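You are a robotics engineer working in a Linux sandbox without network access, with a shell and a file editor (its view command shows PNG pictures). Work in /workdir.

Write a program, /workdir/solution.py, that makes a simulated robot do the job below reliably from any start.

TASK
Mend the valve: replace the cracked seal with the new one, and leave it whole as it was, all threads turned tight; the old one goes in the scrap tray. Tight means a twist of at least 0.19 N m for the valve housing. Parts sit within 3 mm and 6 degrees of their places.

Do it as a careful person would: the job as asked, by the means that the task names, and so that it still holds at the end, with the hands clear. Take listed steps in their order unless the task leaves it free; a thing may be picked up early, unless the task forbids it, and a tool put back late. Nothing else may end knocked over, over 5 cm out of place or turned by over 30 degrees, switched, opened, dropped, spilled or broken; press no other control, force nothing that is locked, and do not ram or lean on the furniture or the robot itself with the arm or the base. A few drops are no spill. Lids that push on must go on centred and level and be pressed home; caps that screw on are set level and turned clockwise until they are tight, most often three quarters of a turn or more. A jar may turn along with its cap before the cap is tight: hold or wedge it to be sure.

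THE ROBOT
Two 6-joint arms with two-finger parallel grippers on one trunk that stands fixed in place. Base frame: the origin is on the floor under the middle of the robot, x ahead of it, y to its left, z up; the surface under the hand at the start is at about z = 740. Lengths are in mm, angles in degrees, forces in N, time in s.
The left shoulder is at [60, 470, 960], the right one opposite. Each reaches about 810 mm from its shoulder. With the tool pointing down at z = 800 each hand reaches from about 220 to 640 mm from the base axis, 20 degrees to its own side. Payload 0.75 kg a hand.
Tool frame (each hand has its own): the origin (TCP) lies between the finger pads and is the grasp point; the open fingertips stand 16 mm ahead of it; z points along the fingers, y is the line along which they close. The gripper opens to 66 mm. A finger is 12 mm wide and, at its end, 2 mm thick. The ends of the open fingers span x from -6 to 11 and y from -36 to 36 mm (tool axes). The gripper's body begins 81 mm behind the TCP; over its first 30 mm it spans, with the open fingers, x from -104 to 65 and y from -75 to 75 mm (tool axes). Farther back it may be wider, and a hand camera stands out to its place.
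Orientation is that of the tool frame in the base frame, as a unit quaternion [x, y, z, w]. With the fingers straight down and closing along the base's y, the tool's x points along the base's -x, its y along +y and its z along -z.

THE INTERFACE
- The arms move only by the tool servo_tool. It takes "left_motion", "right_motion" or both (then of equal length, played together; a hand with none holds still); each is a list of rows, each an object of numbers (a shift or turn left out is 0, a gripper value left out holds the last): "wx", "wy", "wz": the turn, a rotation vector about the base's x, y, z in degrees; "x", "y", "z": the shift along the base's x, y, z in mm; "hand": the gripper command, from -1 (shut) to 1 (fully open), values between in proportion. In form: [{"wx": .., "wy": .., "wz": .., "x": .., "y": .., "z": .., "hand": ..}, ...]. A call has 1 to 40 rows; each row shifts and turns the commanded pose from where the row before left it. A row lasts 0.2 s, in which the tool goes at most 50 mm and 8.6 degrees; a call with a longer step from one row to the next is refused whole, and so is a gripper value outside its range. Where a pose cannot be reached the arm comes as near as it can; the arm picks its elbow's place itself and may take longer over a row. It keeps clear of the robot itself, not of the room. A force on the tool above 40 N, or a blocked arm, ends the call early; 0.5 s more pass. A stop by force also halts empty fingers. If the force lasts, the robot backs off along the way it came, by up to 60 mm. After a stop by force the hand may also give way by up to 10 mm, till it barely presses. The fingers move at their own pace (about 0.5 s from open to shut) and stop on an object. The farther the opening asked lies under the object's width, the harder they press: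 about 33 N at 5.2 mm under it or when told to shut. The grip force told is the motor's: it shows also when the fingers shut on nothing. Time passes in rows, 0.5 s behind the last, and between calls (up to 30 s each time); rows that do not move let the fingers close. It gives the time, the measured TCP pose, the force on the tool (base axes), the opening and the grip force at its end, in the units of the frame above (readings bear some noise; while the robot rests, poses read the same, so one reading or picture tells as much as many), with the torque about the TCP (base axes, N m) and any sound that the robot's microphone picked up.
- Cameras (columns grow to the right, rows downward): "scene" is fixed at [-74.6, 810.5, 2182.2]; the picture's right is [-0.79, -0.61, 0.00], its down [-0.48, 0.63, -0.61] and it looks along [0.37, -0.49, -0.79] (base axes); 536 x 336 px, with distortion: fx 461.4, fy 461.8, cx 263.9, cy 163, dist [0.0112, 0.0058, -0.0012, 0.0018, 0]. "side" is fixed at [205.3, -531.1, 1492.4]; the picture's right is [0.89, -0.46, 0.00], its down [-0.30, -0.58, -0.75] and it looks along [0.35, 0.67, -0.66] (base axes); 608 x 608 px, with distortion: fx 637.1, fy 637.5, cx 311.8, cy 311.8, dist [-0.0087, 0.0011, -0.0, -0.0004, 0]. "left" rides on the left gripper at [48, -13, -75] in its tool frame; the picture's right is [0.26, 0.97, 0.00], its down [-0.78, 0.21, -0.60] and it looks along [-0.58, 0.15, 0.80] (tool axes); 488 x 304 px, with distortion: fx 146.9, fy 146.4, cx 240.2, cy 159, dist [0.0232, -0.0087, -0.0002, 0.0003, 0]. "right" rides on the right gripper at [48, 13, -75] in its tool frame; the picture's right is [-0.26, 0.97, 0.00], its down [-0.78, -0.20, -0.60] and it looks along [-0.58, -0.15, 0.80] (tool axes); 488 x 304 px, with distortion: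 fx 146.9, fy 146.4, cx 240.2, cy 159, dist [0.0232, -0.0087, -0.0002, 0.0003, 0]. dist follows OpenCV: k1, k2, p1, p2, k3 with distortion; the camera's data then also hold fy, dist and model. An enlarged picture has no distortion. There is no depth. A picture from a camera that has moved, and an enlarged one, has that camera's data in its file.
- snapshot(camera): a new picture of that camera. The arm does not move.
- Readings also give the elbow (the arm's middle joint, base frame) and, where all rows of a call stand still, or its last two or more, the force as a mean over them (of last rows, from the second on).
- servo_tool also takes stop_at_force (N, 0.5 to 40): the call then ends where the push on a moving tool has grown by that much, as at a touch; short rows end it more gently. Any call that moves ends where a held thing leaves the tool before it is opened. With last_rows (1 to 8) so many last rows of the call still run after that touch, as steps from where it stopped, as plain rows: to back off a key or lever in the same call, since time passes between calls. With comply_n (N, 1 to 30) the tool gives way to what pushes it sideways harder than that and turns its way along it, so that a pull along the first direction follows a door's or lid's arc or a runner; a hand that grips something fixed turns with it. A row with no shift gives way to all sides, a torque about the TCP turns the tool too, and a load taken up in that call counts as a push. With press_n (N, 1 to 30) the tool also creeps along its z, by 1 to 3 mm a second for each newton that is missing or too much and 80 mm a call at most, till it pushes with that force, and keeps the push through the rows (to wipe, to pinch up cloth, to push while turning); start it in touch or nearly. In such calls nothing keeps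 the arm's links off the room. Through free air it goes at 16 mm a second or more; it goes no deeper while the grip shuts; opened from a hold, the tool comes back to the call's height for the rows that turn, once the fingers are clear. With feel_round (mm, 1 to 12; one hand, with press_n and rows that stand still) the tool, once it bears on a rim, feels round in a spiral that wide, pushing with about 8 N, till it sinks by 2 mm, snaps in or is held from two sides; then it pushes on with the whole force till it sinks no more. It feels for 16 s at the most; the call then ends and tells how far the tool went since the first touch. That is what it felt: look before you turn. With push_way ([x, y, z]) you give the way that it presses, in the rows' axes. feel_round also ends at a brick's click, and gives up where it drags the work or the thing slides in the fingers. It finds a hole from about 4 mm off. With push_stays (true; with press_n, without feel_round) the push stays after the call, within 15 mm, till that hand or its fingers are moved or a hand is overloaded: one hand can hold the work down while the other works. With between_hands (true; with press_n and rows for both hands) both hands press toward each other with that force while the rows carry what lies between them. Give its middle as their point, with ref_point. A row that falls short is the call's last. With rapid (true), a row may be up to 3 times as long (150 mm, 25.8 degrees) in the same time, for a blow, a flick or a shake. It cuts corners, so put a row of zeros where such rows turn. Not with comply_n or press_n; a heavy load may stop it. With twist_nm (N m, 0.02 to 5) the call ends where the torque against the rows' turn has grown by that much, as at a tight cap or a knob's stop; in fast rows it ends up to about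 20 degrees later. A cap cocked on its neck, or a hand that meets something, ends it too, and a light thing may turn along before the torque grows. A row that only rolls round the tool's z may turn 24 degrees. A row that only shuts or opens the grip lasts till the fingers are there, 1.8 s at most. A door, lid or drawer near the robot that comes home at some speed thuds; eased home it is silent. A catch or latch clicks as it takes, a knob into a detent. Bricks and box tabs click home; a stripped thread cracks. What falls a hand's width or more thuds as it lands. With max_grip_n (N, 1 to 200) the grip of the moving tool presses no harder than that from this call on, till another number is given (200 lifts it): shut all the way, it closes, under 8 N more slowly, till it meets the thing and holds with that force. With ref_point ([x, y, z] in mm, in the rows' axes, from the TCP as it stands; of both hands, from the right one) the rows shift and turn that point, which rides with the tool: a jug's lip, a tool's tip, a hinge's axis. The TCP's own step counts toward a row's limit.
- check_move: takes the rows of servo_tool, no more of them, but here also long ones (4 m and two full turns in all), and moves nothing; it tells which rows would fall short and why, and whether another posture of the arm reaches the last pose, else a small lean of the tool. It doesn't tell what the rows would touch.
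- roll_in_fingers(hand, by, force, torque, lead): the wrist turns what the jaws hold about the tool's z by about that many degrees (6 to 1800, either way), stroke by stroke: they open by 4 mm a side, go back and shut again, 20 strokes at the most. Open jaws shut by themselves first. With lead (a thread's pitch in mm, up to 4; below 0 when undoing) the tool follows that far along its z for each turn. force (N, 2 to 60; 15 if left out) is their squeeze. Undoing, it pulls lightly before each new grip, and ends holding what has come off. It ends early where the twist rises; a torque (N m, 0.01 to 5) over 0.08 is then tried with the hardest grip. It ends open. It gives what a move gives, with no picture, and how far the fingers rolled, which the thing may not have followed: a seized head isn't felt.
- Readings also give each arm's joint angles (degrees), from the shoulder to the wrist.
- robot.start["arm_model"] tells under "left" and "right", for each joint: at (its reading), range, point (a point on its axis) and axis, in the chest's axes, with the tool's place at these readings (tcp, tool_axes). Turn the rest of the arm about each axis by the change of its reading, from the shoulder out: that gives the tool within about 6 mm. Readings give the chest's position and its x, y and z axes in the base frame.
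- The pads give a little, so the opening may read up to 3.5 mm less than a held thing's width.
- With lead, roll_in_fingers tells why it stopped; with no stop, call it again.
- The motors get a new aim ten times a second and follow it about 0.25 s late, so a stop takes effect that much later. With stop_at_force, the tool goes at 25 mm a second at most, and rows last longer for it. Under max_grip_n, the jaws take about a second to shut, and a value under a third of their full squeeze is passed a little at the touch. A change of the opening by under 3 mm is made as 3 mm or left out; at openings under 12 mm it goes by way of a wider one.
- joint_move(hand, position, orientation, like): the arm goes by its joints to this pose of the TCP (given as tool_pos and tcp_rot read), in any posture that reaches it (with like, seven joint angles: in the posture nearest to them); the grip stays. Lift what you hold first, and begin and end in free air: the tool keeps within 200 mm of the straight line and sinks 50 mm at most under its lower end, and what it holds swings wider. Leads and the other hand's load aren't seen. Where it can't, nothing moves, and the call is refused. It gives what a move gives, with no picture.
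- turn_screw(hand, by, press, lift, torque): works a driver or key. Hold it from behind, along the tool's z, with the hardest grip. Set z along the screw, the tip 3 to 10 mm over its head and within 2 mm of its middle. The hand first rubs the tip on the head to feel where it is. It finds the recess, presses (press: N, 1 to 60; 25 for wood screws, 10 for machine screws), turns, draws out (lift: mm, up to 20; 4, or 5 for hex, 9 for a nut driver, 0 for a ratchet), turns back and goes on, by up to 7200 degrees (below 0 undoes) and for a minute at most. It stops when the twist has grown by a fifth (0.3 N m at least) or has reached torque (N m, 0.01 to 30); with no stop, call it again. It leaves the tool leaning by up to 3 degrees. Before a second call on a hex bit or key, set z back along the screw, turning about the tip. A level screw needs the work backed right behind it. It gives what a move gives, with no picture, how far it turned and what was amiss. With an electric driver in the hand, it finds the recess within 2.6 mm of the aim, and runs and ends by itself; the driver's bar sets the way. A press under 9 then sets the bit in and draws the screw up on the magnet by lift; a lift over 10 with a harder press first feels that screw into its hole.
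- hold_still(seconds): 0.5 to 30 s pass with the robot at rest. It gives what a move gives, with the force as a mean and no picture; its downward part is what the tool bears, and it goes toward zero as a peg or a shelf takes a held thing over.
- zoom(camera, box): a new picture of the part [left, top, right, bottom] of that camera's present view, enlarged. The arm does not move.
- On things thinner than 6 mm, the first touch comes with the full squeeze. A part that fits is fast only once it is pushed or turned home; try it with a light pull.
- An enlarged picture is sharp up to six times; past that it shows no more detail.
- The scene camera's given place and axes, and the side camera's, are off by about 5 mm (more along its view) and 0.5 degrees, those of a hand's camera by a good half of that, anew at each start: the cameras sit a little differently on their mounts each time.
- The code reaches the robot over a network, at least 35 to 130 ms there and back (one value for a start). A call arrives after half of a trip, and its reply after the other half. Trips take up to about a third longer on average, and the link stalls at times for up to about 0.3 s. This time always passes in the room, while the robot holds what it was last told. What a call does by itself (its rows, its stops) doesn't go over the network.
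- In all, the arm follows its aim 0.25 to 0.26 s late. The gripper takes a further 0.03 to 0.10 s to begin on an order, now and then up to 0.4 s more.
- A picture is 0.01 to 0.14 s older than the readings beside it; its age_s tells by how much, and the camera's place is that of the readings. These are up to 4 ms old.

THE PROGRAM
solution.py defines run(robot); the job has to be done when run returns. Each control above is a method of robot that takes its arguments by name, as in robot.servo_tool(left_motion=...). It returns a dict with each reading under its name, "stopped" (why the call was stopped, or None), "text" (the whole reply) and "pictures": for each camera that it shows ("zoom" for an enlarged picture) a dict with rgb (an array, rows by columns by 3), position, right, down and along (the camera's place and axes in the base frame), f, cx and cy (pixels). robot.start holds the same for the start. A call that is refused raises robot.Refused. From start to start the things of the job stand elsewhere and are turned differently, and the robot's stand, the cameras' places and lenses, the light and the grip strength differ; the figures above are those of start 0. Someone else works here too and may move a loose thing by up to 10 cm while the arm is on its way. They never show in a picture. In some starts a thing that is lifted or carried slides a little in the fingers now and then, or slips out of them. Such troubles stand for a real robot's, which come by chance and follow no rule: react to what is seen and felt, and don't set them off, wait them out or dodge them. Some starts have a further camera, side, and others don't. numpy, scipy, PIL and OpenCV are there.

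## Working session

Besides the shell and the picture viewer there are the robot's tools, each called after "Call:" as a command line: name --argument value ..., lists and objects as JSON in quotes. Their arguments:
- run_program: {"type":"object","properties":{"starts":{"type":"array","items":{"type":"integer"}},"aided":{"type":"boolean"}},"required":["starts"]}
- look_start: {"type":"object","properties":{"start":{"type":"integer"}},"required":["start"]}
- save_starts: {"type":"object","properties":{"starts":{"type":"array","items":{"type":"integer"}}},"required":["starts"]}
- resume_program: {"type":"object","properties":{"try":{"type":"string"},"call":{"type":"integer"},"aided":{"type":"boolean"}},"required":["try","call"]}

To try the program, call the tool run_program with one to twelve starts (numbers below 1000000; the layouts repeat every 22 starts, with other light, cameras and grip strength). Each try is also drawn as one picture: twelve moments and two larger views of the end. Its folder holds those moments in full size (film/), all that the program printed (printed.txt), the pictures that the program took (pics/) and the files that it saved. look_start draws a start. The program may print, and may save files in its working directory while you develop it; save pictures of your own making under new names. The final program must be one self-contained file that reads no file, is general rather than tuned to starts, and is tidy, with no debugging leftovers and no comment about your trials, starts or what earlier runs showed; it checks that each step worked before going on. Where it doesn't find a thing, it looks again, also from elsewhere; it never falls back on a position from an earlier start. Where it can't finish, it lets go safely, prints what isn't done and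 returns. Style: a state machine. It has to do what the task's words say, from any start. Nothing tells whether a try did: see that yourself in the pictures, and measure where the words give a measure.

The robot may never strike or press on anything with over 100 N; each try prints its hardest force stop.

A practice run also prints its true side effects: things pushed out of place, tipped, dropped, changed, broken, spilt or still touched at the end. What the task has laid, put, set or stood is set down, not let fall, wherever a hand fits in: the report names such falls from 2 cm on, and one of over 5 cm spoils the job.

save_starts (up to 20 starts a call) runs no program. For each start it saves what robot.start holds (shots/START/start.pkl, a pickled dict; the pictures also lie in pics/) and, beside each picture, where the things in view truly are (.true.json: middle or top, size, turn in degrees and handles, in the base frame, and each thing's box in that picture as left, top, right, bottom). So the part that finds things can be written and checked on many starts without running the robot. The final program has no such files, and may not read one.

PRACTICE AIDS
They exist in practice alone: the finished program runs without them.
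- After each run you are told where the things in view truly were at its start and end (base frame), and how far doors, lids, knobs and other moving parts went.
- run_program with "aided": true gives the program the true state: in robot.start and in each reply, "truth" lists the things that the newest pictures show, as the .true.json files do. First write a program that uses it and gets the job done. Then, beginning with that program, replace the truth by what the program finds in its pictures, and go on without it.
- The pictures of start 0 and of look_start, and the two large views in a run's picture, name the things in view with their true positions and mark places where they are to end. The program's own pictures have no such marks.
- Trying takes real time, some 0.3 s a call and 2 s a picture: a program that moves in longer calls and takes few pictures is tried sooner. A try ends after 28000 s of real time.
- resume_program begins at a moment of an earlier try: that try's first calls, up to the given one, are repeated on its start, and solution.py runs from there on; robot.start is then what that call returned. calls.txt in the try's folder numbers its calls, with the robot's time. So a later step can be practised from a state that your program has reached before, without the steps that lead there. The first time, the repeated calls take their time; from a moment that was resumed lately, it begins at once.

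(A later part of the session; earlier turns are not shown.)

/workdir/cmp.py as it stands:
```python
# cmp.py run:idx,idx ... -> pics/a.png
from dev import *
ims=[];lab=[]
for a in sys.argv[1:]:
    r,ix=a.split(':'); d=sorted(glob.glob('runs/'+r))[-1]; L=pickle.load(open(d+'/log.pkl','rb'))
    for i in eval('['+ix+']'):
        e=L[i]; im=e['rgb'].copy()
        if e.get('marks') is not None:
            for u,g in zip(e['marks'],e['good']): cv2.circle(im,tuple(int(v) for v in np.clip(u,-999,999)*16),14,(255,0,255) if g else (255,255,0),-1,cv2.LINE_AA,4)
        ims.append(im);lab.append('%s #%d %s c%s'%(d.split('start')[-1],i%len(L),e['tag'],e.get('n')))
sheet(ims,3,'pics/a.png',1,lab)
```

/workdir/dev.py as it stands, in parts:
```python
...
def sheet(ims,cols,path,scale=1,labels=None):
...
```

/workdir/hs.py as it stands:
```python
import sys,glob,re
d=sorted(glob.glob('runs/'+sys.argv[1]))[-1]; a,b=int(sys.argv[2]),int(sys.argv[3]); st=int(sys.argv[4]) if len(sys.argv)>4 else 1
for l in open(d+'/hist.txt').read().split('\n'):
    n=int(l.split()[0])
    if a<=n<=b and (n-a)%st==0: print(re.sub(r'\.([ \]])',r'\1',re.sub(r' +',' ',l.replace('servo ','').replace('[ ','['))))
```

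Call:
run_program --starts '[40,41,42,43,44,45,46,47,48,49,50,51]' --aided true

```text
start 40: the program ran to its end; ended at 1338 s after 705 calls; force stops 0; side effects: fv worn was dropped, not set down; picture: runs/085_start40/film.png
truly, at the start (base frame, mm): valve piston middle [520.0, 310.0, 822.0], turned -90.0 degrees; new seal middle [491.0, 125.0, 762.0], turned -97.0 degrees; backing collar middle [520.0, 310.0, 799.0], turned -90.0 degrees; valve housing middle [520.0, 310.0, 804.0], turned -90.0 degrees; housing lid middle [520.0, 310.0, 845.0], turned -90.0 degrees; overflow funnel middle [520.0, 310.0, 884.0], turned -90.0 degrees; cracked seal middle [520.0, 310.0, 789.0], turned -90.0 degrees; scrap top [520.0, -180.0, 744.0], turned -90.0 degrees; seal stand middle [491.0, 125.0, 753.0], turned -97.0 degrees; scrap tray middle [520.0, -180.0, 752.0], turned -90.0 degrees
truly, at the end (base frame, mm): valve piston middle [520.0, 310.0, 822.0], turned -97.0 degrees; new seal middle [520.0, 311.0, 789.0], turned -76.0 degrees; backing collar middle [520.0, 311.0, 799.0], turned -120.0 degrees; valve float middle [520.0, 311.0, 819.0], turned -122.0 degrees; valve housing middle [520.0, 310.0, 804.0], turned -90.0 degrees; housing lid middle [520.0, 310.0, 845.0], turned -110.0 degrees; overflow funnel middle [520.0, 310.0, 884.0], turned -90.0 degrees; cracked seal middle [524.0, -167.0, 746.0], turned 165.0 degrees; scrap top [520.0, -180.0, 744.0], turned -90.0 degrees; scrap tray middle [520.0, -180.0, 752.0], turned -90.0 degrees; seal stand middle [491.0, 125.0, 753.0], turned -97.0 degrees
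TROUBLE thread_float call 322 the float is not where it was ['put_on_tube', 'fetch', 'pick']
TROUBLE scrap_seal call 567 the cracked seal has slipped out of the right hand ['lay', 'go', 'straight']
TROUBLE scrap_seal call 608 the cracked seal is not where it was ['pick', 'approach', 'confirm']
TROUBLE scrap_seal call 628 the cracked seal is not where it was ['pick', 'approach', 'confirm']
TROUBLE scrap_seal call 647 the cracked seal is not where it was ['pick', 'approach', 'confirm']
TROUBLE scrap_seal call 667 the cracked seal is not where it was ['pick', 'approach', 'confirm']
TROUBLE scrap_seal call 686 the cracked seal is not where it was ['pick', 'approach', 'confirm']
TROUBLE scrap_seal call 705 the cracked seal is not where it was ['pick', 'approach', 'confirm']
== scrap_seal call 702 t 1331.5
END Trouble('the cracked seal is not where it was')

start 41: the program ran to its end; ended at 1246 s after 707 calls; force stops 0; side effects: none; picture: runs/085_start41/film.png
truly, at the start (base frame, mm): valve piston middle [470.0, 260.0, 822.0], turned -90.0 degrees; new seal middle [485.0, 89.0, 762.0], turned -115.0 degrees; valve housing middle [470.0, 260.0, 804.0], turned -90.0 degrees; housing lid middle [470.0, 260.0, 845.0], turned -90.0 degrees; overflow funnel middle [470.0, 260.0, 884.0], turned -90.0 degrees; cracked seal middle [470.0, 260.0, 789.0], turned -90.0 degrees; scrap top [470.0, -230.0, 744.0], turned -90.0 degrees; seal stand middle [485.0, 89.0, 753.0], turned -115.0 degrees; scrap tray middle [470.0, -230.0, 752.0], turned -90.0 degrees; leaflet middle [681.0, 222.0, 873.0], turned -78.0 degrees
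truly, at the end (base frame, mm): valve piston middle [470.0, 260.0, 822.0], turned -101.0 degrees; new seal middle [471.0, 260.0, 789.0], turned -103.0 degrees; valve housing middle [470.0, 260.0, 804.0], turned -90.0 degrees; housing lid middle [470.0, 260.0, 845.0], turned -113.0 degrees; overflow funnel middle [470.0, 260.0, 884.0], turned -101.0 degrees; cracked seal middle [475.0, -219.0, 746.0], turned 135.0 degrees; scrap top [472.0, -223.0, 744.0], turned -90.0 degrees; scrap tray middle [472.0, -223.0, 752.0], turned -90.0 degrees; seal stand middle [485.0, 89.0, 753.0], turned -115.0 degrees
TROUBLE scrap_seal call 534 the cracked seal is not where it was ['approach', 'confirm']
TROUBLE scrap_seal call 577 the cracked seal is not where it was ['pick', 'approach', 'confirm']
TROUBLE scrap_seal call 601 the cracked seal is not where it was ['pick', 'approach', 'confirm']
TROUBLE scrap_seal call 621 the cracked seal is not where it was ['pick', 'approach', 'confirm']
TROUBLE scrap_seal call 634 the cracked seal is not where it was ['pick', 'approach', 'confirm']
TROUBLE scrap_seal call 674 the cracked seal is not where it was ['pick', 'approach', 'confirm']
TROUBLE scrap_seal call 687 the cracked seal is not where it was ['pick', 'approach', 'confirm']
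TROUBLE scrap_seal call 707 the cracked seal is not where it was ['pick', 'approach', 'confirm']
== scrap_seal call 704 t 1237.9
END Trouble('the cracked seal is not where it was')

start 42: the program ran to its end; ended at 1305 s after 688 calls; force stops 0; side effects: fv worn was dropped, not set down; picture: runs/085_start42/film.png
truly, at the start (base frame, mm): valve piston middle [470.0, 260.0, 822.0], turned -90.0 degrees; new seal middle [448.0, 4.0, 762.0], turned -60.0 degrees; valve housing middle [470.0, 260.0, 804.0], turned -90.0 degrees; housing lid middle [470.0, 260.0, 845.0], turned -90.0 degrees; overflow funnel middle [470.0, 260.0, 884.0], turned -90.0 degrees; scrap top [470.0, -230.0, 744.0], turned -90.0 degrees; seal stand middle [448.0, 4.0, 753.0], turned -60.0 degrees; scrap tray middle [470.0, -230.0, 752.0], turned -90.0 degrees
truly, at the end (base frame, mm): valve piston middle [470.0, 260.0, 822.0], turned -97.0 degrees; new seal middle [470.0, 260.0, 789.0], turned -47.0 degrees; backing collar middle [470.0, 260.0, 799.0], turned -110.0 degrees; valve float middle [470.0, 260.0, 819.0], turned -133.0 degrees; valve housing middle [470.0, 260.0, 804.0], turned -90.0 degrees; housing lid middle [470.0, 260.0, 845.0], turned -103.0 degrees; overflow funnel middle [470.0, 260.0, 884.0], turned -94.0 degrees; cracked seal middle [451.0, -223.0, 746.0], turned 172.0 degrees; scrap top [470.0, -230.0, 744.0], turned -90.0 degrees; scrap tray middle [470.0, -230.0, 752.0], turned -90.0 degrees; seal stand middle [448.0, 4.0, 753.0], turned -60.0 degrees; leaflet middle [726.0, 51.0, 873.0], turned -97.0 degrees
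TROUBLE thread_collar call 268 the collar is not where it was ['put_on_tube', 'fetch', 'pick']
TROUBLE scrap_seal call 569 the cracked seal has slipped out of the right hand ['approach', 'go', 'straight']
TROUBLE scrap_seal call 611 the cracked seal is not where it was ['pick', 'approach', 'confirm']
TROUBLE scrap_seal call 629 the cracked seal is not where it was ['pick', 'approach', 'confirm']
TROUBLE scrap_seal call 643 the cracked seal is not where it was ['pick', 'approach', 'confirm']
TROUBLE scrap_seal call 658 the cracked seal is not where it was ['pick', 'approach', 'confirm']
TROUBLE scrap_seal call 673 the cracked seal is not where it was ['pick', 'approach', 'confirm']
TROUBLE scrap_seal call 688 the cracked seal is not where it was ['pick', 'approach', 'confirm']
== scrap_seal call 685 t 1296.8
END Trouble('the cracked seal is not where it was')

start 43: the program ran to its end; ended at 1313 s after 722 calls; force stops 0; side effects: none; picture: runs/085_start43/film.png
truly, at the start (base frame, mm): valve piston middle [520.0, 210.0, 822.0], turned -90.0 degrees; new seal middle [424.0, -82.0, 762.0], turned -104.0 degrees; valve housing middle [520.0, 210.0, 804.0], turned -90.0 degrees; housing lid middle [520.0, 210.0, 845.0], turned -90.0 degrees; overflow funnel middle [520.0, 210.0, 884.0], turned -90.0 degrees; cracked seal middle [520.0, 210.0, 789.0], turned -90.0 degrees; scrap top [520.0, -280.0, 744.0], turned -90.0 degrees; seal stand middle [424.0, -82.0, 753.0], turned -104.0 degrees; leaflet middle [716.0, -1.0, 873.0], turned -85.0 degrees; scrap tray middle [520.0, -280.0, 752.0], turned -90.0 degrees
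truly, at the end (base frame, mm): valve piston middle [521.0, 210.0, 822.0], turned -85.0 degrees; new seal middle [521.0, 209.0, 789.0], turned -103.0 degrees; valve housing middle [520.0, 210.0, 804.0], turned -90.0 degrees; housing lid middle [520.0, 210.0, 845.0], turned -109.0 degrees; overflow funnel middle [521.0, 210.0, 884.0], turned -99.0 degrees; cracked seal middle [524.0, -280.0, 746.0], turned 146.0 degrees; scrap top [520.0, -287.0, 744.0], turned -90.0 degrees; scrap tray middle [520.0, -287.0, 752.0], turned -90.0 degrees; seal stand middle [424.0, -81.0, 753.0], turned -104.0 degrees; leaflet middle [716.0, -1.0, 873.0], turned -85.0 degrees
TROUBLE lift_stack call 67 the piston has slipped out of the left hand ['logged_shove', 'shove', 'press']
TROUBLE lift_stack call 92 the piston has slipped out of the left hand ['slide', 'move', 'follow']
TROUBLE scrap_seal call 627 the cracked seal is not where it was ['approach', 'confirm']
TROUBLE scrap_seal call 645 the cracked seal is not where it was ['pick', 'approach', 'confirm']
TROUBLE scrap_seal call 660 the cracked seal is not where it was ['pick', 'approach', 'confirm']
TROUBLE scrap_seal call 680 the cracked seal is not where it was ['pick', 'approach', 'confirm']
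TROUBLE scrap_seal call 700 the cracked seal is not where it was ['pick', 'approach', 'confirm']
TROUBLE scrap_seal call 722 the cracked seal is not where it was ['pick', 'approach', 'confirm']
== scrap_seal call 719 t 1306.3
END Trouble('the cracked seal is not where it was')

start 44: the program ran to its end; ended at 1105 s after 567 calls; force stops 0; side effects: none; picture: runs/085_start44/film.png
truly, at the start (base frame, mm): valve piston middle [570.0, 260.0, 822.0], turned -90.0 degrees; new seal middle [489.0, 21.0, 762.0], turned -112.0 degrees; valve housing middle [570.0, 260.0, 804.0], turned -90.0 degrees; housing lid middle [570.0, 260.0, 845.0], turned -90.0 degrees; overflow funnel middle [570.0, 260.0, 884.0], turned -90.0 degrees; scrap top [570.0, -230.0, 744.0], turned -90.0 degrees; seal stand middle [489.0, 21.0, 753.0], turned -112.0 degrees; scrap tray middle [570.0, -230.0, 752.0], turned -90.0 degrees
truly, at the end (base frame, mm): valve piston middle [570.0, 260.0, 822.0], turned -88.0 degrees; new seal middle [571.0, 260.0, 789.0], turned -101.0 degrees; valve housing middle [570.0, 260.0, 804.0], turned -90.0 degrees; housing lid middle [570.0, 260.0, 845.0], turned -112.0 degrees; overflow funnel middle [570.0, 260.0, 884.0], turned -92.0 degrees; cracked seal middle [578.0, -234.0, 746.0], turned 135.0 degrees; scrap top [572.0, -236.0, 744.0], turned -90.0 degrees; scrap tray middle [572.0, -236.0, 752.0], turned -90.0 degrees; seal stand middle [488.0, 21.0, 753.0], turned -112.0 degrees
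== leave call 565 t 1098.6
END ok

start 45: the program ran to its end; ended at 1278 s after 738 calls; force stops 0; side effects: none; picture: runs/085_start45/film.png
truly, at the start (base frame, mm): valve piston middle [520.0, 310.0, 822.0], turned -90.0 degrees; new seal middle [532.0, 38.0, 762.0], turned -80.0 degrees; valve housing middle [520.0, 310.0, 804.0], turned -90.0 degrees; housing lid middle [520.0, 310.0, 845.0], turned -90.0 degrees; overflow funnel middle [520.0, 310.0, 884.0], turned -90.0 degrees; scrap top [520.0, -180.0, 744.0], turned -90.0 degrees; seal stand middle [532.0, 38.0, 753.0], turned -80.0 degrees; scrap tray middle [520.0, -180.0, 752.0], turned -90.0 degrees
truly, at the end (base frame, mm): valve piston middle [520.0, 310.0, 822.0], turned -102.0 degrees; new seal middle [519.0, 310.0, 789.0], turned -79.0 degrees; valve housing middle [520.0, 310.0, 804.0], turned -90.0 degrees; housing lid middle [520.0, 310.0, 845.0], turned -114.0 degrees; overflow funnel middle [520.0, 310.0, 884.0], turned -90.0 degrees; cracked seal middle [523.0, -174.0, 746.0], turned 134.0 degrees; scrap top [520.0, -178.0, 744.0], turned -90.0 degrees; scrap tray middle [520.0, -178.0, 752.0], turned -90.0 degrees; seal stand middle [532.0, 38.0, 753.0], turned -80.0 degrees; leaflet middle [760.0, 78.0, 873.0], turned -92.0 degrees
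TROUBLE scrap_seal call 561 the cracked seal is not where it was ['approach', 'confirm']
TROUBLE scrap_seal call 597 the cracked seal is not where it was ['pick', 'approach', 'confirm']
TROUBLE scrap_seal call 633 the cracked seal is not where it was ['pick', 'approach', 'confirm']
TROUBLE scrap_seal call 670 the cracked seal is not where it was ['pick', 'approach', 'confirm']
TROUBLE scrap_seal call 693 the cracked seal is not where it was ['pick', 'approach', 'confirm']
TROUBLE scrap_seal call 713 the cracked seal is not where it was ['pick', 'approach', 'confirm']
TROUBLE scrap_seal call 726 the cracked seal is not where it was ['pick', 'approach', 'confirm']
TROUBLE scrap_seal call 738 the cracked seal is not where it was ['pick', 'approach', 'confirm']
== scrap_seal call 735 t 1271.7
END Trouble('the cracked seal is not where it was')

start 46: the program ran to its end; ended at 1299 s after 719 calls; force stops 0; side effects: none; picture: runs/085_start46/film.png
truly, at the start (base frame, mm): valve piston middle [470.0, 210.0, 822.0], turned -90.0 degrees; new seal middle [435.0, -19.0, 762.0], turned -57.0 degrees; valve housing middle [470.0, 210.0, 804.0], turned -90.0 degrees; housing lid middle [470.0, 210.0, 845.0], turned -90.0 degrees; overflow funnel middle [470.0, 210.0, 884.0], turned -90.0 degrees; scrap top [470.0, -280.0, 744.0], turned -90.0 degrees; seal stand middle [435.0, -19.0, 753.0], turned -57.0 degrees; scrap tray middle [470.0, -280.0, 752.0], turned -90.0 degrees; leaflet middle [675.0, 165.0, 873.0], turned -77.0 degrees
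truly, at the end (base frame, mm): valve piston middle [470.0, 210.0, 822.0], turned -88.0 degrees; new seal middle [470.0, 210.0, 789.0], turned -50.0 degrees; valve housing middle [470.0, 210.0, 804.0], turned -90.0 degrees; housing lid middle [470.0, 210.0, 845.0], turned -112.0 degrees; overflow funnel middle [470.0, 210.0, 884.0], turned -93.0 degrees; cracked seal middle [473.0, -278.0, 746.0], turned 151.0 degrees; scrap top [471.0, -281.0, 744.0], turned -90.0 degrees; scrap tray middle [471.0, -281.0, 752.0], turned -90.0 degrees; seal stand middle [435.0, -18.0, 753.0], turned -57.0 degrees
TROUBLE scrap_seal call 590 the cracked seal is not where it was ['approach', 'confirm']
TROUBLE scrap_seal call 635 the cracked seal is not where it was ['pick', 'approach', 'confirm']
TROUBLE scrap_seal call 653 the cracked seal is not where it was ['pick', 'approach', 'confirm']
TROUBLE scrap_seal call 665 the cracked seal is not where it was ['pick', 'approach', 'confirm']
TROUBLE scrap_seal call 683 the cracked seal is not where it was ['pick', 'approach', 'confirm']
TROUBLE scrap_seal call 695 the cracked seal is not where it was ['pick', 'approach', 'confirm']
TROUBLE scrap_seal call 707 the cracked seal is not where it was ['pick', 'approach', 'confirm']
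TROUBLE scrap_seal call 719 the cracked seal is not where it was ['pick', 'approach', 'confirm']
== scrap_seal call 716 t 1293.0
END Trouble('the cracked seal is not where it was')

start 47: the program ran to its end; ended at 1305 s after 726 calls; force stops 0; side effects: none; picture: runs/085_start47/film.png
truly, at the start (base frame, mm): valve piston middle [520.0, 310.0, 822.0], turned -90.0 degrees; new seal middle [368.0, 131.0, 762.0], turned -86.0 degrees; valve housing middle [520.0, 310.0, 804.0], turned -90.0 degrees; housing lid middle [520.0, 310.0, 845.0], turned -90.0 degrees; overflow funnel middle [520.0, 310.0, 884.0], turned -90.0 degrees; cracked seal middle [520.0, 310.0, 789.0], turned -90.0 degrees; scrap top [520.0, -180.0, 744.0], turned -90.0 degrees; seal stand middle [368.0, 131.0, 753.0], turned -86.0 degrees; scrap tray middle [520.0, -180.0, 752.0], turned -90.0 degrees
truly, at the end (base frame, mm): valve piston middle [520.0, 310.0, 822.0], turned -96.0 degrees; new seal middle [520.0, 310.0, 789.0], turned -58.0 degrees; backing collar middle [520.0, 310.0, 799.0], turned -119.0 degrees; valve housing middle [520.0, 310.0, 804.0], turned -90.0 degrees; housing lid middle [520.0, 310.0, 845.0], turned -112.0 degrees; overflow funnel middle [520.0, 310.0, 884.0], turned -93.0 degrees; cracked seal middle [521.0, -170.0, 746.0], turned 118.0 degrees; scrap top [521.0, -172.0, 744.0], turned -90.0 degrees; scrap tray middle [521.0, -172.0, 752.0], turned -90.0 degrees; seal stand middle [368.0, 131.0, 753.0], turned -86.0 degrees; leaflet middle [758.0, 148.0, 873.0], turned -97.0 degrees
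TROUBLE scrap_seal call 555 the cracked seal is not where it was ['pick', 'approach', 'confirm']
TROUBLE scrap_seal call 592 the cracked seal is not where it was ['approach', 'confirm']
TROUBLE scrap_seal call 633 the cracked seal is not where it was ['pick', 'approach', 'confirm']
TROUBLE scrap_seal call 655 the cracked seal is not where it was ['pick', 'approach', 'confirm']
TROUBLE scrap_seal call 673 the cracked seal is not where it was ['pick', 'approach', 'confirm']
TROUBLE scrap_seal call 691 the cracked seal is not where it was ['pick', 'approach', 'confirm']
TROUBLE scrap_seal call 706 the cracked seal is not where it was ['pick', 'approach', 'confirm']
TROUBLE scrap_seal call 726 the cracked seal is not where it was ['pick', 'approach', 'confirm']
== scrap_seal call 723 t 1297.5
END Trouble('the cracked seal is not where it was')

start 48: the program ran to its end; ended at 1266 s after 699 calls; force stops 0; side effects: none; picture: runs/085_start48/film.png
truly, at the start (base frame, mm): valve piston middle [520.0, 310.0, 822.0], turned -90.0 degrees; new seal middle [493.0, 149.0, 762.0], turned -58.0 degrees; valve housing middle [520.0, 310.0, 804.0], turned -90.0 degrees; housing lid middle [520.0, 310.0, 845.0], turned -90.0 degrees; overflow funnel middle [520.0, 310.0, 884.0], turned -90.0 degrees; scrap top [520.0, -180.0, 744.0], turned -90.0 degrees; seal stand middle [493.0, 149.0, 753.0], turned -58.0 degrees; scrap tray middle [520.0, -180.0, 752.0], turned -90.0 degrees; leaflet middle [718.0, 254.0, 873.0], turned -102.0 degrees
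truly, at the end (base frame, mm): valve piston middle [521.0, 310.0, 822.0], turned -93.0 degrees; new seal middle [521.0, 310.0, 789.0], turned -42.0 degrees; valve housing middle [520.0, 310.0, 804.0], turned -90.0 degrees; housing lid middle [520.0, 310.0, 845.0], turned -114.0 degrees; overflow funnel middle [521.0, 310.0, 884.0], turned -92.0 degrees; cracked seal middle [524.0, -171.0, 746.0], turned 135.0 degrees; scrap top [522.0, -174.0, 744.0], turned -90.0 degrees; scrap tray middle [522.0, -174.0, 752.0], turned -90.0 degrees; seal stand middle [492.0, 149.0, 753.0], turned -58.0 degrees
TROUBLE scrap_seal call 556 the cracked seal is not where it was ['approach', 'confirm']
TROUBLE scrap_seal call 598 the cracked seal is not where it was ['pick', 'approach', 'confirm']
TROUBLE scrap_seal call 620 the cracked seal is not where it was ['pick', 'approach', 'confirm']
TROUBLE scrap_seal call 633 the cracked seal is not where it was ['pick', 'approach', 'confirm']
TROUBLE scrap_seal call 652 the cracked seal is not where it was ['pick', 'approach', 'confirm']
TROUBLE scrap_seal call 671 the cracked seal is not where it was ['pick', 'approach', 'confirm']
TROUBLE scrap_seal call 686 the cracked seal is not where it was ['pick', 'approach', 'confirm']
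TROUBLE scrap_seal call 699 the cracked seal is not where it was ['pick', 'approach', 'confirm']
== scrap_seal call 696 t 1259.8
END Trouble('the cracked seal is not where it was')

start 49: the program ran to its end; ended at 1150 s after 604 calls; force stops 0; side effects: none; picture: runs/085_start49/film.png
truly, at the start (base frame, mm): valve piston middle [570.0, 310.0, 822.0], turned -90.0 degrees; new seal middle [438.0, 92.0, 762.0], turned -63.0 degrees; valve housing middle [570.0, 310.0, 804.0], turned -90.0 degrees; housing lid middle [570.0, 310.0, 845.0], turned -90.0 degrees; overflow funnel middle [570.0, 310.0, 884.0], turned -90.0 degrees; cracked seal middle [570.0, 310.0, 789.0], turned -90.0 degrees; scrap top [570.0, -180.0, 744.0], turned -90.0 degrees; seal stand middle [438.0, 92.0, 753.0], turned -63.0 degrees; scrap tray middle [570.0, -180.0, 752.0], turned -90.0 degrees
truly, at the end (base frame, mm): valve piston middle [570.0, 310.0, 822.0], turned -102.0 degrees; new seal middle [570.0, 310.0, 789.0], turned -38.0 degrees; backing collar middle [570.0, 310.0, 799.0], turned -120.0 degrees; valve housing middle [570.0, 310.0, 804.0], turned -90.0 degrees; housing lid middle [570.0, 310.0, 845.0], turned -113.0 degrees; overflow funnel middle [570.0, 310.0, 884.0], turned -90.0 degrees; cracked seal middle [572.0, -177.0, 746.0], turned 114.0 degrees; scrap top [570.0, -180.0, 744.0], turned -90.0 degrees; scrap tray middle [570.0, -180.0, 752.0], turned -90.0 degrees; seal stand middle [437.0, 93.0, 753.0], turned -63.0 degrees
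TROUBLE strip call 153 the cracked seal has slipped out of the left hand ['logged_shove', 'shove', 'press']
TROUBLE strip call 192 the cracked seal has slipped out of the left hand ['logged_shove', 'shove', 'press']
== leave call 602 t 1143.8
END ok

start 50: the program ran to its end; ended at 1259 s after 704 calls; force stops 0; side effects: none; picture: runs/085_start50/film.png
truly, at the start (base frame, mm): valve piston middle [470.0, 310.0, 822.0], turned -90.0 degrees; new seal middle [427.0, 77.0, 762.0], turned -80.0 degrees; valve housing middle [470.0, 310.0, 804.0], turned -90.0 degrees; housing lid middle [470.0, 310.0, 845.0], turned -90.0 degrees; overflow funnel middle [470.0, 310.0, 884.0], turned -90.0 degrees; cracked seal middle [470.0, 310.0, 789.0], turned -90.0 degrees; scrap top [470.0, -180.0, 744.0], turned -90.0 degrees; scrap tray middle [470.0, -180.0, 752.0], turned -90.0 degrees
truly, at the end (base frame, mm): valve piston middle [470.0, 310.0, 822.0], turned -101.0 degrees; new seal middle [470.0, 310.0, 789.0], turned -56.0 degrees; valve housing middle [470.0, 310.0, 804.0], turned -90.0 degrees; housing lid middle [470.0, 310.0, 845.0], turned -113.0 degrees; overflow funnel middle [470.0, 310.0, 884.0], turned -93.0 degrees; cracked seal middle [471.0, -168.0, 746.0], turned 135.0 degrees; scrap top [471.0, -171.0, 744.0], turned -90.0 degrees; scrap tray middle [471.0, -171.0, 752.0], turned -90.0 degrees; seal stand middle [427.0, 78.0, 753.0], turned -80.0 degrees; leaflet middle [705.0, 99.0, 873.0], turned -89.0 degrees
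TROUBLE scrap_seal call 559 the cracked seal is not where it was ['approach', 'confirm']
TROUBLE scrap_seal call 600 the cracked seal is not where it was ['pick', 'approach', 'confirm']
TROUBLE scrap_seal call 620 the cracked seal is not where it was ['pick', 'approach', 'confirm']
TROUBLE scrap_seal call 644 the cracked seal is not where it was ['pick', 'approach', 'confirm']
TROUBLE scrap_seal call 656 the cracked seal is not where it was ['pick', 'approach', 'confirm']
TROUBLE scrap_seal call 670 the cracked seal is not where it was ['pick', 'approach', 'confirm']
TROUBLE scrap_seal call 690 the cracked seal is not where it was ['pick', 'approach', 'confirm']
TROUBLE scrap_seal call 704 the cracked seal is not where it was ['pick', 'approach', 'confirm']
== scrap_seal call 701 t 1251.0
END Trouble('the cracked seal is not where it was')

start 51: the program ran to its end; ended at 1282 s after 683 calls; force stops 0; side effects: none; picture: runs/085_start51/film.png
truly, at the start (base frame, mm): valve piston middle [570.0, 260.0, 822.0], turned -90.0 degrees; new seal middle [466.0, -19.0, 762.0], turned -128.0 degrees; valve housing middle [570.0, 260.0, 804.0], turned -90.0 degrees; housing lid middle [570.0, 260.0, 845.0], turned -90.0 degrees; overflow funnel middle [570.0, 260.0, 884.0], turned -90.0 degrees; scrap top [570.0, -230.0, 744.0], turned -90.0 degrees; seal stand middle [466.0, -19.0, 753.0], turned -128.0 degrees; scrap tray middle [570.0, -230.0, 752.0], turned -90.0 degrees; leaflet middle [741.0, -8.0, 873.0], turned -91.0 degrees
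truly, at the end (base frame, mm): valve piston middle [570.0, 260.0, 822.0], turned -82.0 degrees; new seal middle [570.0, 260.0, 789.0], turned -122.0 degrees; valve housing middle [570.0, 260.0, 804.0], turned -90.0 degrees; housing lid middle [570.0, 260.0, 845.0], turned -118.0 degrees; overflow funnel middle [570.0, 260.0, 884.0], turned -92.0 degrees; cracked seal middle [573.0, -226.0, 746.0], turned 128.0 degrees; scrap top [570.0, -230.0, 744.0], turned -90.0 degrees; scrap tray middle [570.0, -230.0, 752.0], turned -90.0 degrees; seal stand middle [466.0, -19.0, 753.0], turned -128.0 degrees; leaflet middle [741.0, -8.0, 873.0], turned -91.0 degrees
TROUBLE strip call 161 the cracked seal has slipped out of the left hand ['logged_shove', 'shove', 'press']
TROUBLE scrap_seal call 567 the cracked seal is not where it was ['approach', 'confirm']
TROUBLE scrap_seal call 608 the cracked seal is not where it was ['pick', 'approach', 'confirm']
TROUBLE scrap_seal call 629 the cracked seal is not where it was ['pick', 'approach', 'confirm']
TROUBLE scrap_seal call 647 the cracked seal is not where it was ['pick', 'approach', 'confirm']
TROUBLE scrap_seal call 659 the cracked seal is not where it was ['pick', 'approach', 'confirm']
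TROUBLE scrap_seal call 671 the cracked seal is not where it was ['pick', 'approach', 'confirm']
TROUBLE scrap_seal call 683 the cracked seal is not where it was ['pick', 'approach', 'confirm']
== scrap_seal call 680 t 1275.3
END Trouble('the cracked seal is not where it was')
```

```bash
cd /workdir; for s in 40 41 42 43 44 45 49; do echo "-- $s"; grep -A9 -m1 "== scrap_seal" runs/085_start$s/full.txt | cut -c1-150; done
```

```text
-- 40
== scrap_seal call 552 t 1115.8
   #71 r cracked seal 0.95 n232 [ 6.8 -3.1  9.8 -0.2 -1.4] err [14.1 -0.1  9.8] tilt 1.5/0
   #72 r cracked seal 0.95 n307 [ 0.3 -0.5 -0.2 -0.  -0.6] err [11.2 -1.9 -0.2] tilt 0.6/0
   close cracked seal at [ 0.  -1.1  0. ] -> [1.2 0.8 0.7] w 44.5 F [-1.5 -2.   1.2] [-1.4 -2.4  0.3]
   #73 r scrap tray 0.93 n89 [  1.5 -11.4  -0.9  -1.9  -1.4] err [11.9 -5.6 -0.4] tilt 2.3/0
   ! call 567 servo_tool ['heard: thud'] stopped in row 4 (right hand): the held thing left the tool; the commanded pose is now the 
TROUBLE scrap_seal call 567 the cracked seal has slipped out of the right hand ['lay', 'go', 'straight']
== recover call 567 t 1150.7
== find_lost call 573 t 1159.8
   #74 r cracked seal 0.00 n0 [   2.1  457.1 -130.7   -1.4    0.3] err [  7.1 447.1  -4. ] tilt 0.0/0
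-- 41
== scrap_seal call 512 t 988.5
   #69 r cracked seal 0.94 n228 [ 6.6 -1.9 11.3 -0.  -0.9] err [ 7.5 -6.7 11.3] tilt 0.9/0
   #70 r cracked seal 0.94 n290 [ 0.6 -0.8  0.1 -0.  -0.5] err [  6.9 -11.1   0.1] tilt 0.5/0
   close cracked seal at [ 0.3  1.1 -0.2] -> [ 0.3  0.9 -0.3] w 44.4 F [ 6.7 12.4 -0.6] [1.  2.7 0. ]
   #71 r scrap tray 0.93 n86 [ 21.5 -16.2   1.5  -2.8   2.5] err [18.1 -8.2  2. ] tilt 3.8/0
   #72 r cracked seal 0.95 n216 [-0.8  7.7 10.6  0.7 -1.7] err [15.3 -9.8 10.6] tilt 1.9/0
   surprise 121 False
TROUBLE scrap_seal call 534 the cracked seal is not where it was ['approach', 'confirm']
== recover call 534 t 1036.4
== find_lost call 540 t 1044.7
-- 42
== scrap_seal call 554 t 1111.2
   #72 r cracked seal 0.90 n226 [ 9.1 -4.8 10.3 -0.5 -1.8] err [-0.2  1.5 10.3] tilt 1.9/0
   surprise 23 True
   #73 r cracked seal 0.90 n293 [ 0.7 -0.1  0.2 -0.4 -1.1] err [-0.6 -2.   0.2] tilt 1.2/0
   close cracked seal at [0.1 0.3 0.7] -> [0.2 1.8 1.1] w 44.8 F [-2.3 -2.8  0.5] [5.1 7.1 1.5]
   ! call 569 servo_tool ['heard: thud'] stopped in row 20 (right hand): the held thing left the tool; the commanded pose is now th 
TROUBLE scrap_seal call 569 the cracked seal has slipped out of the right hand ['approach', 'go', 'straight']
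== recover call 569 t 1147.0
== find_lost call 575 t 1156.5
   #74 r cracked seal 0.05 n6 [  25.6  -88.5 -160.     0.6   -0.6] err [ 37.2 -87.5   0.1] tilt 0.4/0
-- 43
== scrap_seal call 600 t 1128.9
   #73 r cracked seal 0.93 n219 [ 2.8 -2.7  4.9  0.5 -0.4] err [16.9 -2.4  4.9] tilt 0.6/0
   #74 r cracked seal 0.95 n295 [ 0.3 -0.2 -0.1  0.4 -0.4] err [16.6 -4.1 -0.1] tilt 0.5/0
   close cracked seal at [-0.1 -0.5 -0.1] -> [0.2 0.6 0.3] w 45.8 F [ 6.9 12.8  6.2] [-3.9 -9.5  0.9]
   #75 r scrap tray 0.94 n85 [ 3.5 -4.  -0.5 -0.2  0.4] err [19.9 -4.5  0. ] tilt 0.5/0
   #76 r cracked seal 0.95 n217 [ 0.9 -4.   9.2  0.2 -1.6] err [18.6 -7.   9.2] tilt 1.6/0
   surprise 94 False
TROUBLE scrap_seal call 627 the cracked seal is not where it was ['approach', 'confirm']
== recover call 627 t 1185.6
== find_lost call 633 t 1194.3
-- 44
== scrap_seal call 543 t 1047.6
   #68 r cracked seal 0.95 n238 [ 6.3 -6.6  2.9 -0.3 -2.4] err [ 7.8 -3.5  2.9] tilt 2.5/0
   #69 r cracked seal 0.94 n311 [-0.3 -0.1 -0.2  0.1 -1.5] err [ 5.1 -3.  -0.2] tilt 1.5/0
   close cracked seal at [ 1.1  0.5 -0.2] -> [ 2.4  1.5 -0.3] w 44.8 F [1.3 0.8 4.3] [ 7.  11.3  3.2]
   #70 r scrap tray 0.57 n43 [-19.9  27.9 -22.6  -1.4  -0.5] err [ 17.   -8.6 -22.1] tilt 1.5/0
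   surprise 23 True
   #71 r cracked seal 1.00 n219 [ 1.3 -5.3 12.4 -0.6 -2.2] err [ 7.4 -5.1 12.4] tilt 2.3/0
   surprise 60 True
== leave call 565 t 1098.6
-- 45
== scrap_seal call 534 t 1022.2
   #68 r cracked seal 0.93 n236 [ 6.7 -4.9  5.6 -0.4 -1.6] err [ 5.3 -7.7  5.6] tilt 1.6/0
   #69 r cracked seal 0.93 n303 [ 0.4 -0.  -0.  -0.1 -1.1] err [ 3.6 -9.3 -0. ] tilt 1.1/0
   close cracked seal at [-1.2  0.7  0.1] -> [-0.8 -0.2  0.2] w 44.4 F [ 8.  13.9 -0.3] [ 3.2  3.9 -1. ]
   #70 r scrap tray 0.98 n82 [-15.8  11.8  -0.1  -1.3  -1.2] err [ 6.1 -7.9  0.4] tilt 1.8/0
   #71 r cracked seal 0.95 n208 [ 0.   1.6  7.7  0.  -1.5] err [  3.7 -10.6   7.7] tilt 1.5/0
   surprise 77 False
TROUBLE scrap_seal call 561 the cracked seal is not where it was ['approach', 'confirm']
== recover call 561 t 1077.4
== find_lost call 567 t 1085.6
-- 49
== scrap_seal call 579 t 1093.8
   #72 r cracked seal 0.96 n240 [ 6.7 -8.4  3.7 -0.1 -2.1] err [  4.8 -11.5   3.7] tilt 2.1/0
   #73 r cracked seal 0.97 n339 [ 0.5 -0.  -0.1  0.2 -1.1] err [  3.6 -10.6  -0.1] tilt 1.1/0
   close cracked seal at [-1.   1.1  0.8] -> [-0.9  1.6  1.2] w 45.8 F [-6.  -9.5 -0.1] [-5.8 -8.1 -0.2]
   #74 r scrap tray 0.95 n61 [-27.4  23.6   7.6  -1.3  -1.5] err [  3.6 -12.2   8. ] tilt 2.1/0
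   #75 r cracked seal 0.97 n203 [ 3.3  2.7  4.1 -0.5 -1.7] err [  7.5 -14.1   4.1] tilt 1.7/0
   surprise 27 True
== leave call 602 t 1143.8
```

```bash
cd /workdir && python3 hs.py 085_start40 558 568 | cut -d'|' -f2; python3 hs.py 085_start42 562 570 | cut -d'|' -f2; grep -n "56[5-9]" runs/085_start42/calls.txt | head -5 | cut -c1-250; python3 - <<'E'
import json,glob
for f in glob.glob('shots/0/pics/*scene*.true.json'):
    d=json.load(open(f))
    for t in (d if isinstance(d,list) else d.get('things',d)):
        if 'scrap' in str(t): print(t)
E
grep -h "r scrap tray" runs/082_start*/full.txt | cut -c1-110; python3 cmp.py '085_start40:73' '085_start41:71,72' '085_start44:70' '085_start45:70' '085_start49:74'
```

```text
 [326.7 1.3 17.8] F[4 9 -2] w66.0
 [324 -0.3 14.6] F[3 7 -2] w66.0
 [325.7 0.7 18.5] F[4 9 -1] w66.0
 [325.2 -0.8 14 ] F[-2 -2 1] w66.0
 [326.3 1.1 14.8] F[-1 -2 0] w44.5
 [327.3 1.4 35.4] F[7 12 -4] w44.5
 [327.9 1.4 49.6] F[9 18 -3] w44.5
 [527.3 -161.4 175.1] F[1 2 -0] w44.5
 [526.9 -166.7 136.9] F[-12 -8 -3] w25.2
 [527.1 -166.1 136.6] F[13 9 2] w3.7
 [343.6 -8.8 23.3] F[5 8 -1] w65.6
 [342.6 -7.3 23.1] F[4 6 -0] w65.6
 [343.1 -7.9 22.9] F[1 1 -0] w65.6
 [343.3 -7.6 19.2] F[-2 -3 0] w65.6
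 [343.3 -6.3 19.6] F[5 7 2] w44.8
 [343.4 -6.6 40 ] F[10 14 -1] w44.4
 [343.1 -7.2 54.1] F[10 14 -2] w44.4
 [471.8 -217.7 170.2] F[-1 0 -0] w28.8
 [471.8 -217.7 170.2] F[-0 -0 0] w8.0
235:235 567.0 s servo_tool
236:236 568.9 s servo_tool
565:565 1133.5 s servo_tool
566:566 1137.1 s servo_tool
567:567 1139.8 s servo_tool
{'name': 'scrap', 'top': [570.0, -230.0, 744.0], 'size': [124.0, 94.0], 'yaw': -90.0}
{'name': 'scrap tray', 'centre': [570.0, -230.0, 752.0], 'size': [130.0, 100.0, 25.0], 'yaw': -90.0, 'tilt': 0, 'foot_top_z': [740.0, 765.0], 'box': [276, 126, 313, 156]}
   #7 r scrap tray 0.87 n62 [ 465.9 -230.7  724.1    0.4    2.1] err [ -3.7  -0.8 -15.4] tilt 2.2/0
   #77 r scrap tray 0.89 n58 [ 4.2 -9.5 -2.6 -1.   0.2] err [-3.2 -2.4 -2.1] tilt 1.0/0
   #7 r scrap tray 0.93 n113 [ 533.8 -282.1  722.3    1.2   -1.2] err [ 13.6  -2.3 -17.2] tilt 1.7/0
   #72 r scrap tray 0.98 n95 [ 4.4  1.1  3.2 -0.4  0.4] err [22.8 -6.2  3.7] tilt 0.6/0
   #7 r scrap tray 0.94 n134 [ 584.1 -238.8  724.3    1.3    0.6] err [ 14.3  -8.7 -15.2] tilt 0.9/0
   #70 r scrap tray 0.98 n62 [-6.8  3.1  1.8 -0.9 -1.4] err [ 7.8 -4.7  2.3] tilt 1.6/0
   #7 r scrap tray 0.96 n122 [ 525.  -189.3  725.2   -1.3    2.5] err [  4.8  -8.9 -14.3] tilt 1.8/0
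   #73 r scrap tray 0.89 n63 [  5.8 -14.3  -0.8  -2.3  -0.4] err [-0.1 -8.6 -0.3] tilt 2.3/0
   #7 r scrap tray 0.95 n119 [ 514.1 -163.5  726.4    2.5    2. ] err [ -5.4  16.  -13.1] tilt 3.2/0
   #71 r scrap tray 0.94 n62 [ 10.5 -10.6  -1.   -2.   -0.4] err [14.9 -4.1 -0.5] tilt 2.1/0
   #7 r scrap tray 0.85 n130 [ 581.8 -205.7  733.6   -1.     5.8] err [ 13.  -25.5  -6. ] tilt 5.9/0
   #7 r scrap tray 0.84 n131 [ 580.4 -187.   733.5   11.2    0.3] err [12.  -7.  -6.1] tilt 7.2/0
   #71 r scrap tray 1.00 n61 [-33.1  23.7   7.3  -0.5  -0.9] err [ 7.1 -4.2  7.8] tilt 1.0/0
   #7 r scrap tray 0.94 n84 [ 482.  -174.8  729.9   -0.7    0.8] err [12.1  5.1 -9.6] tilt 0.7/0
   #76 r scrap tray 0.95 n96 [ 4.6 -8.2  2.8 -2.7  0.3] err [17.5 -0.3  3.3] tilt 2.7/0
   #7 r scrap tray 0.81 n100 [ 510.5 -182.6  729.4    3.    -1.3] err [ -9.8  -3.2 -10.1] tilt 3.3/0
   #71 r scrap tray 0.93 n82 [-12.    3.6  -6.    0.3  -0.6] err [-23.5   1.4  -5.5] tilt 0.6/0
   #7 r scrap tray 0.95 n77 [ 473.4 -182.2  734.7    0.3   -0.2] err [ 3.3 -2.3 -4.8] tilt 0.4/0
   #70 r scrap tray 0.89 n58 [ 2.8 -3.9 -6.4 -1.5  0.4] err [ 5.2 -3.6 -5.9] tilt 1.5/0
   #7 r scrap tray 0.92 n98 [ 526.4 -173.3  723.7    0.4    0.5] err [  6.5   6.6 -15.8] tilt 0.7/0
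   #71 r scrap tray 0.88 n59 [  4.7 -14.8  -1.1  -2.7  -0.9] err [ 8.  -2.8 -0.6] tilt 2.8/0
   #7 r scrap tray 0.86 n126 [ 574.7 -222.4  731.9   -1.1    7.7] err [ 6.4  7.8 -7.7] tilt 7.7/0
   #73 r scrap tray 0.94 n74 [-15.3   7.8  -0.7  -2.8  -0.7] err [13.3 -4.  -0.3] tilt 2.9/0
```

View /workdir/pics/a.png

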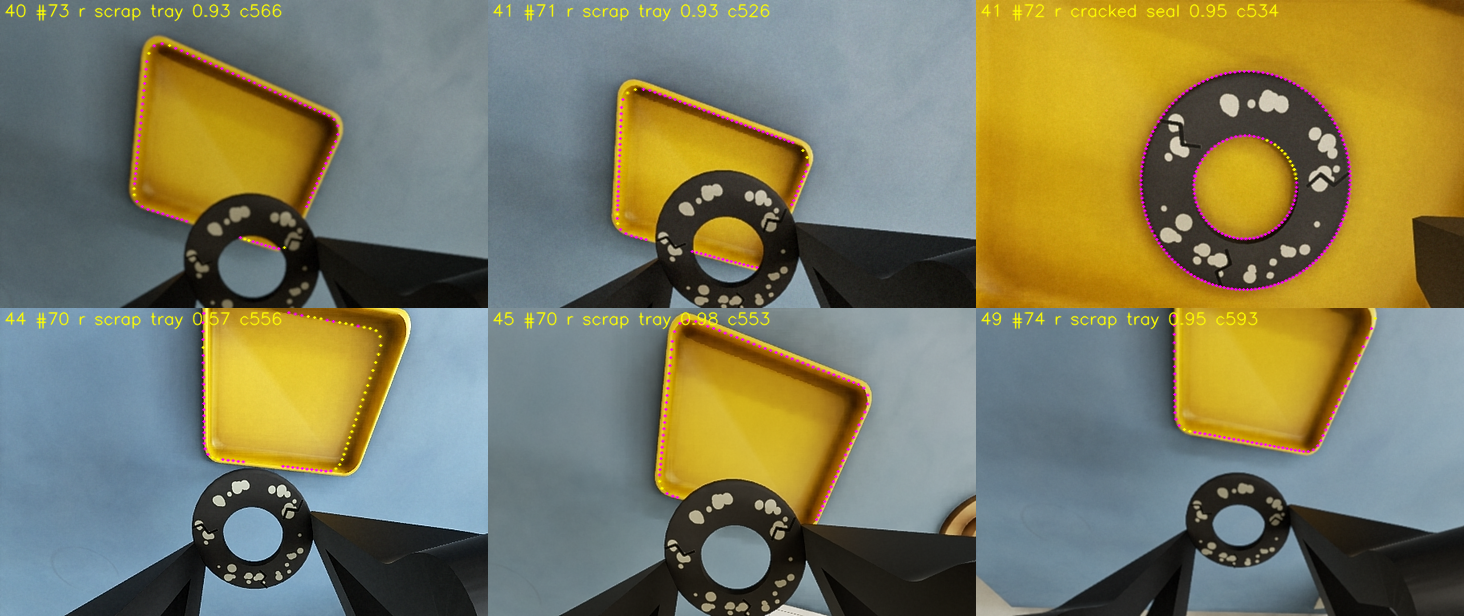

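```bash
cd /workdir && cat > an30.py <<'E'
from dev import *
ims=[]
for r,i in (('085_start41',71),('085_start41',7),('085_start45',70),('085_start45',7)):
    e=pickle.load(open('runs/%s/log.pkl'%r,'rb'))[i]
    im=cv2.resize(e['rgb'],None,fx=2,fy=2,interpolation=cv2.INTER_CUBIC)
    for u,g in zip(e['marks'],e['good']): cv2.circle(im,tuple(int(v) for v in (u*2+.5)*16),16,(255,0,255) if g else (0,0,255),-1,cv2.LINE_AA,4)
    ims.append(im[:,120:820]); print(e['tag'])
sheet(ims,2,'pics/a.png',1,['']*4)
E
python3 an30.py; cat dev.py | head -40; git log --oneline 2>/dev/null | head -3; grep -n "def make_tray" -A4 old/*/p3* old/v07* 2>/dev/null | head -20
```

```text
r scrap tray 0.93
r scrap tray 0.94
r scrap tray 0.98
r scrap tray 0.85
import numpy as np, cv2, json, pickle, glob, sys, os, time
np.set_printoptions(precision=2,suppress=True,linewidth=200)
def load_lib(*parts):
    ns={}
    for f in sorted(glob.glob('/workdir/p[0-9]_*.py')):
        if not parts or int(os.path.basename(f)[1]) in parts: exec(compile(open(f).read(),f,'exec'),ns)
    return ns
def load_pic(path):
    d=json.load(open(path[:-4]+'.json'))
    d['rgb']=cv2.imread(path)[:,:,::-1].copy()
    return d
def sheet(ims,cols,path,scale=1,labels=None):
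    h=max(i.shape[0] for i in ims);w=max(i.shape[1] for i in ims)
    out=np.zeros(((len(ims)+cols-1)//cols*h,cols*w,3),np.uint8)
    for k,i in enumerate(ims):
        i=np.ascontiguousarray(i)
        if labels: i=i.copy(); cv2.putText(i,str(labels[k]),(4,16),0,0.55,(255,255,0),1,cv2.LINE_AA)
        out[k//cols*h:k//cols*h+i.shape[0],k%cols*w:k%cols*w+i.shape[1]]=i
    if scale!=1: out=cv2.resize(out,None,fx=scale,fy=scale,interpolation=cv2.INTER_AREA if scale<1 else cv2.INTER_CUBIC)
    cv2.imwrite(path,out[:,:,::-1])
def draw(view,fits,scale=2):
    im=cv2.resize(view.rgb,None,fx=scale,fy=scale,interpolation=cv2.INTER_CUBIC)
    if view.hidden.any():
        cs,_=cv2.findContours(cv2.resize(view.hidden,None,fx=scale,fy=scale,interpolation=cv2.INTER_NEAREST),cv2.RETR_LIST,cv2.CHAIN_APPROX_NONE); cv2.drawContours(im,cs,-1,(0,200,200),1)
    for f in fits if isinstance(fits,list) else [fits]:
        if f is None or not hasattr(f,'marks'): continue
        for u,g in zip(f.marks,f.good):
            cv2.circle(im,tuple(int(v) for v in ((u+.5)*scale-.5)*16),14,(255,0,255) if g else (255,255,0),-1,cv2.LINE_AA,4)
    return im
def logged(run):
    return pickle.load(open(sorted(glob.glob('/workdir/runs/'+run+'*'))[-1]+'/log.pkl','rb'))
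def as_view(e,View):
    c=e['camera']; v=View(dict(rgb=e['rgb'],f=e['f'][0],fy=e['f'][1],cx=e['c'][0],cy=e['c'][1],dist=e['dist'],position=c[:3,3],right=c[:3,0],down=c[:3,1],along=c[:3,2])); v.hidden=e['hidden']; return v
old/v067/p3_things.py:100:def make_tray():
old/v067/p3_things.py-101-    return Thing("tray", "yellow", 80, 25, [(slab("wood", 50, 65, 10, [(0, 0, 2), (0, 25, 1)]), HERE)])
old/v067/p3_things.py-102-
old/v067/p3_things.py-103-
old/v067/p3_things.py-104-def make_housing():
--
old/v072/p3_things.py:117:def make_tray():
old/v072/p3_things.py-118-    return Thing("scrap tray", "yellow", 78, 25, [(slab("wood", 50, 65, 10, [(0, 0, 2), (0, 25, 1)]), HERE)])
old/v072/p3_things.py-119-
old/v072/p3_things.py-120-
old/v072/p3_things.py-121-def make_housing():
--
old/v078/p3_things.py:124:def make_tray():
old/v078/p3_things.py-125-    return Thing("scrap tray", "yellow", 78, 25, [(slab("wood", 50, 65, 10, [(0, 0, 2), (0, 25, 1)]), HERE)])
old/v078/p3_things.py-126-
old/v078/p3_things.py-127-
old/v078/p3_things.py-128-def make_housing():
```

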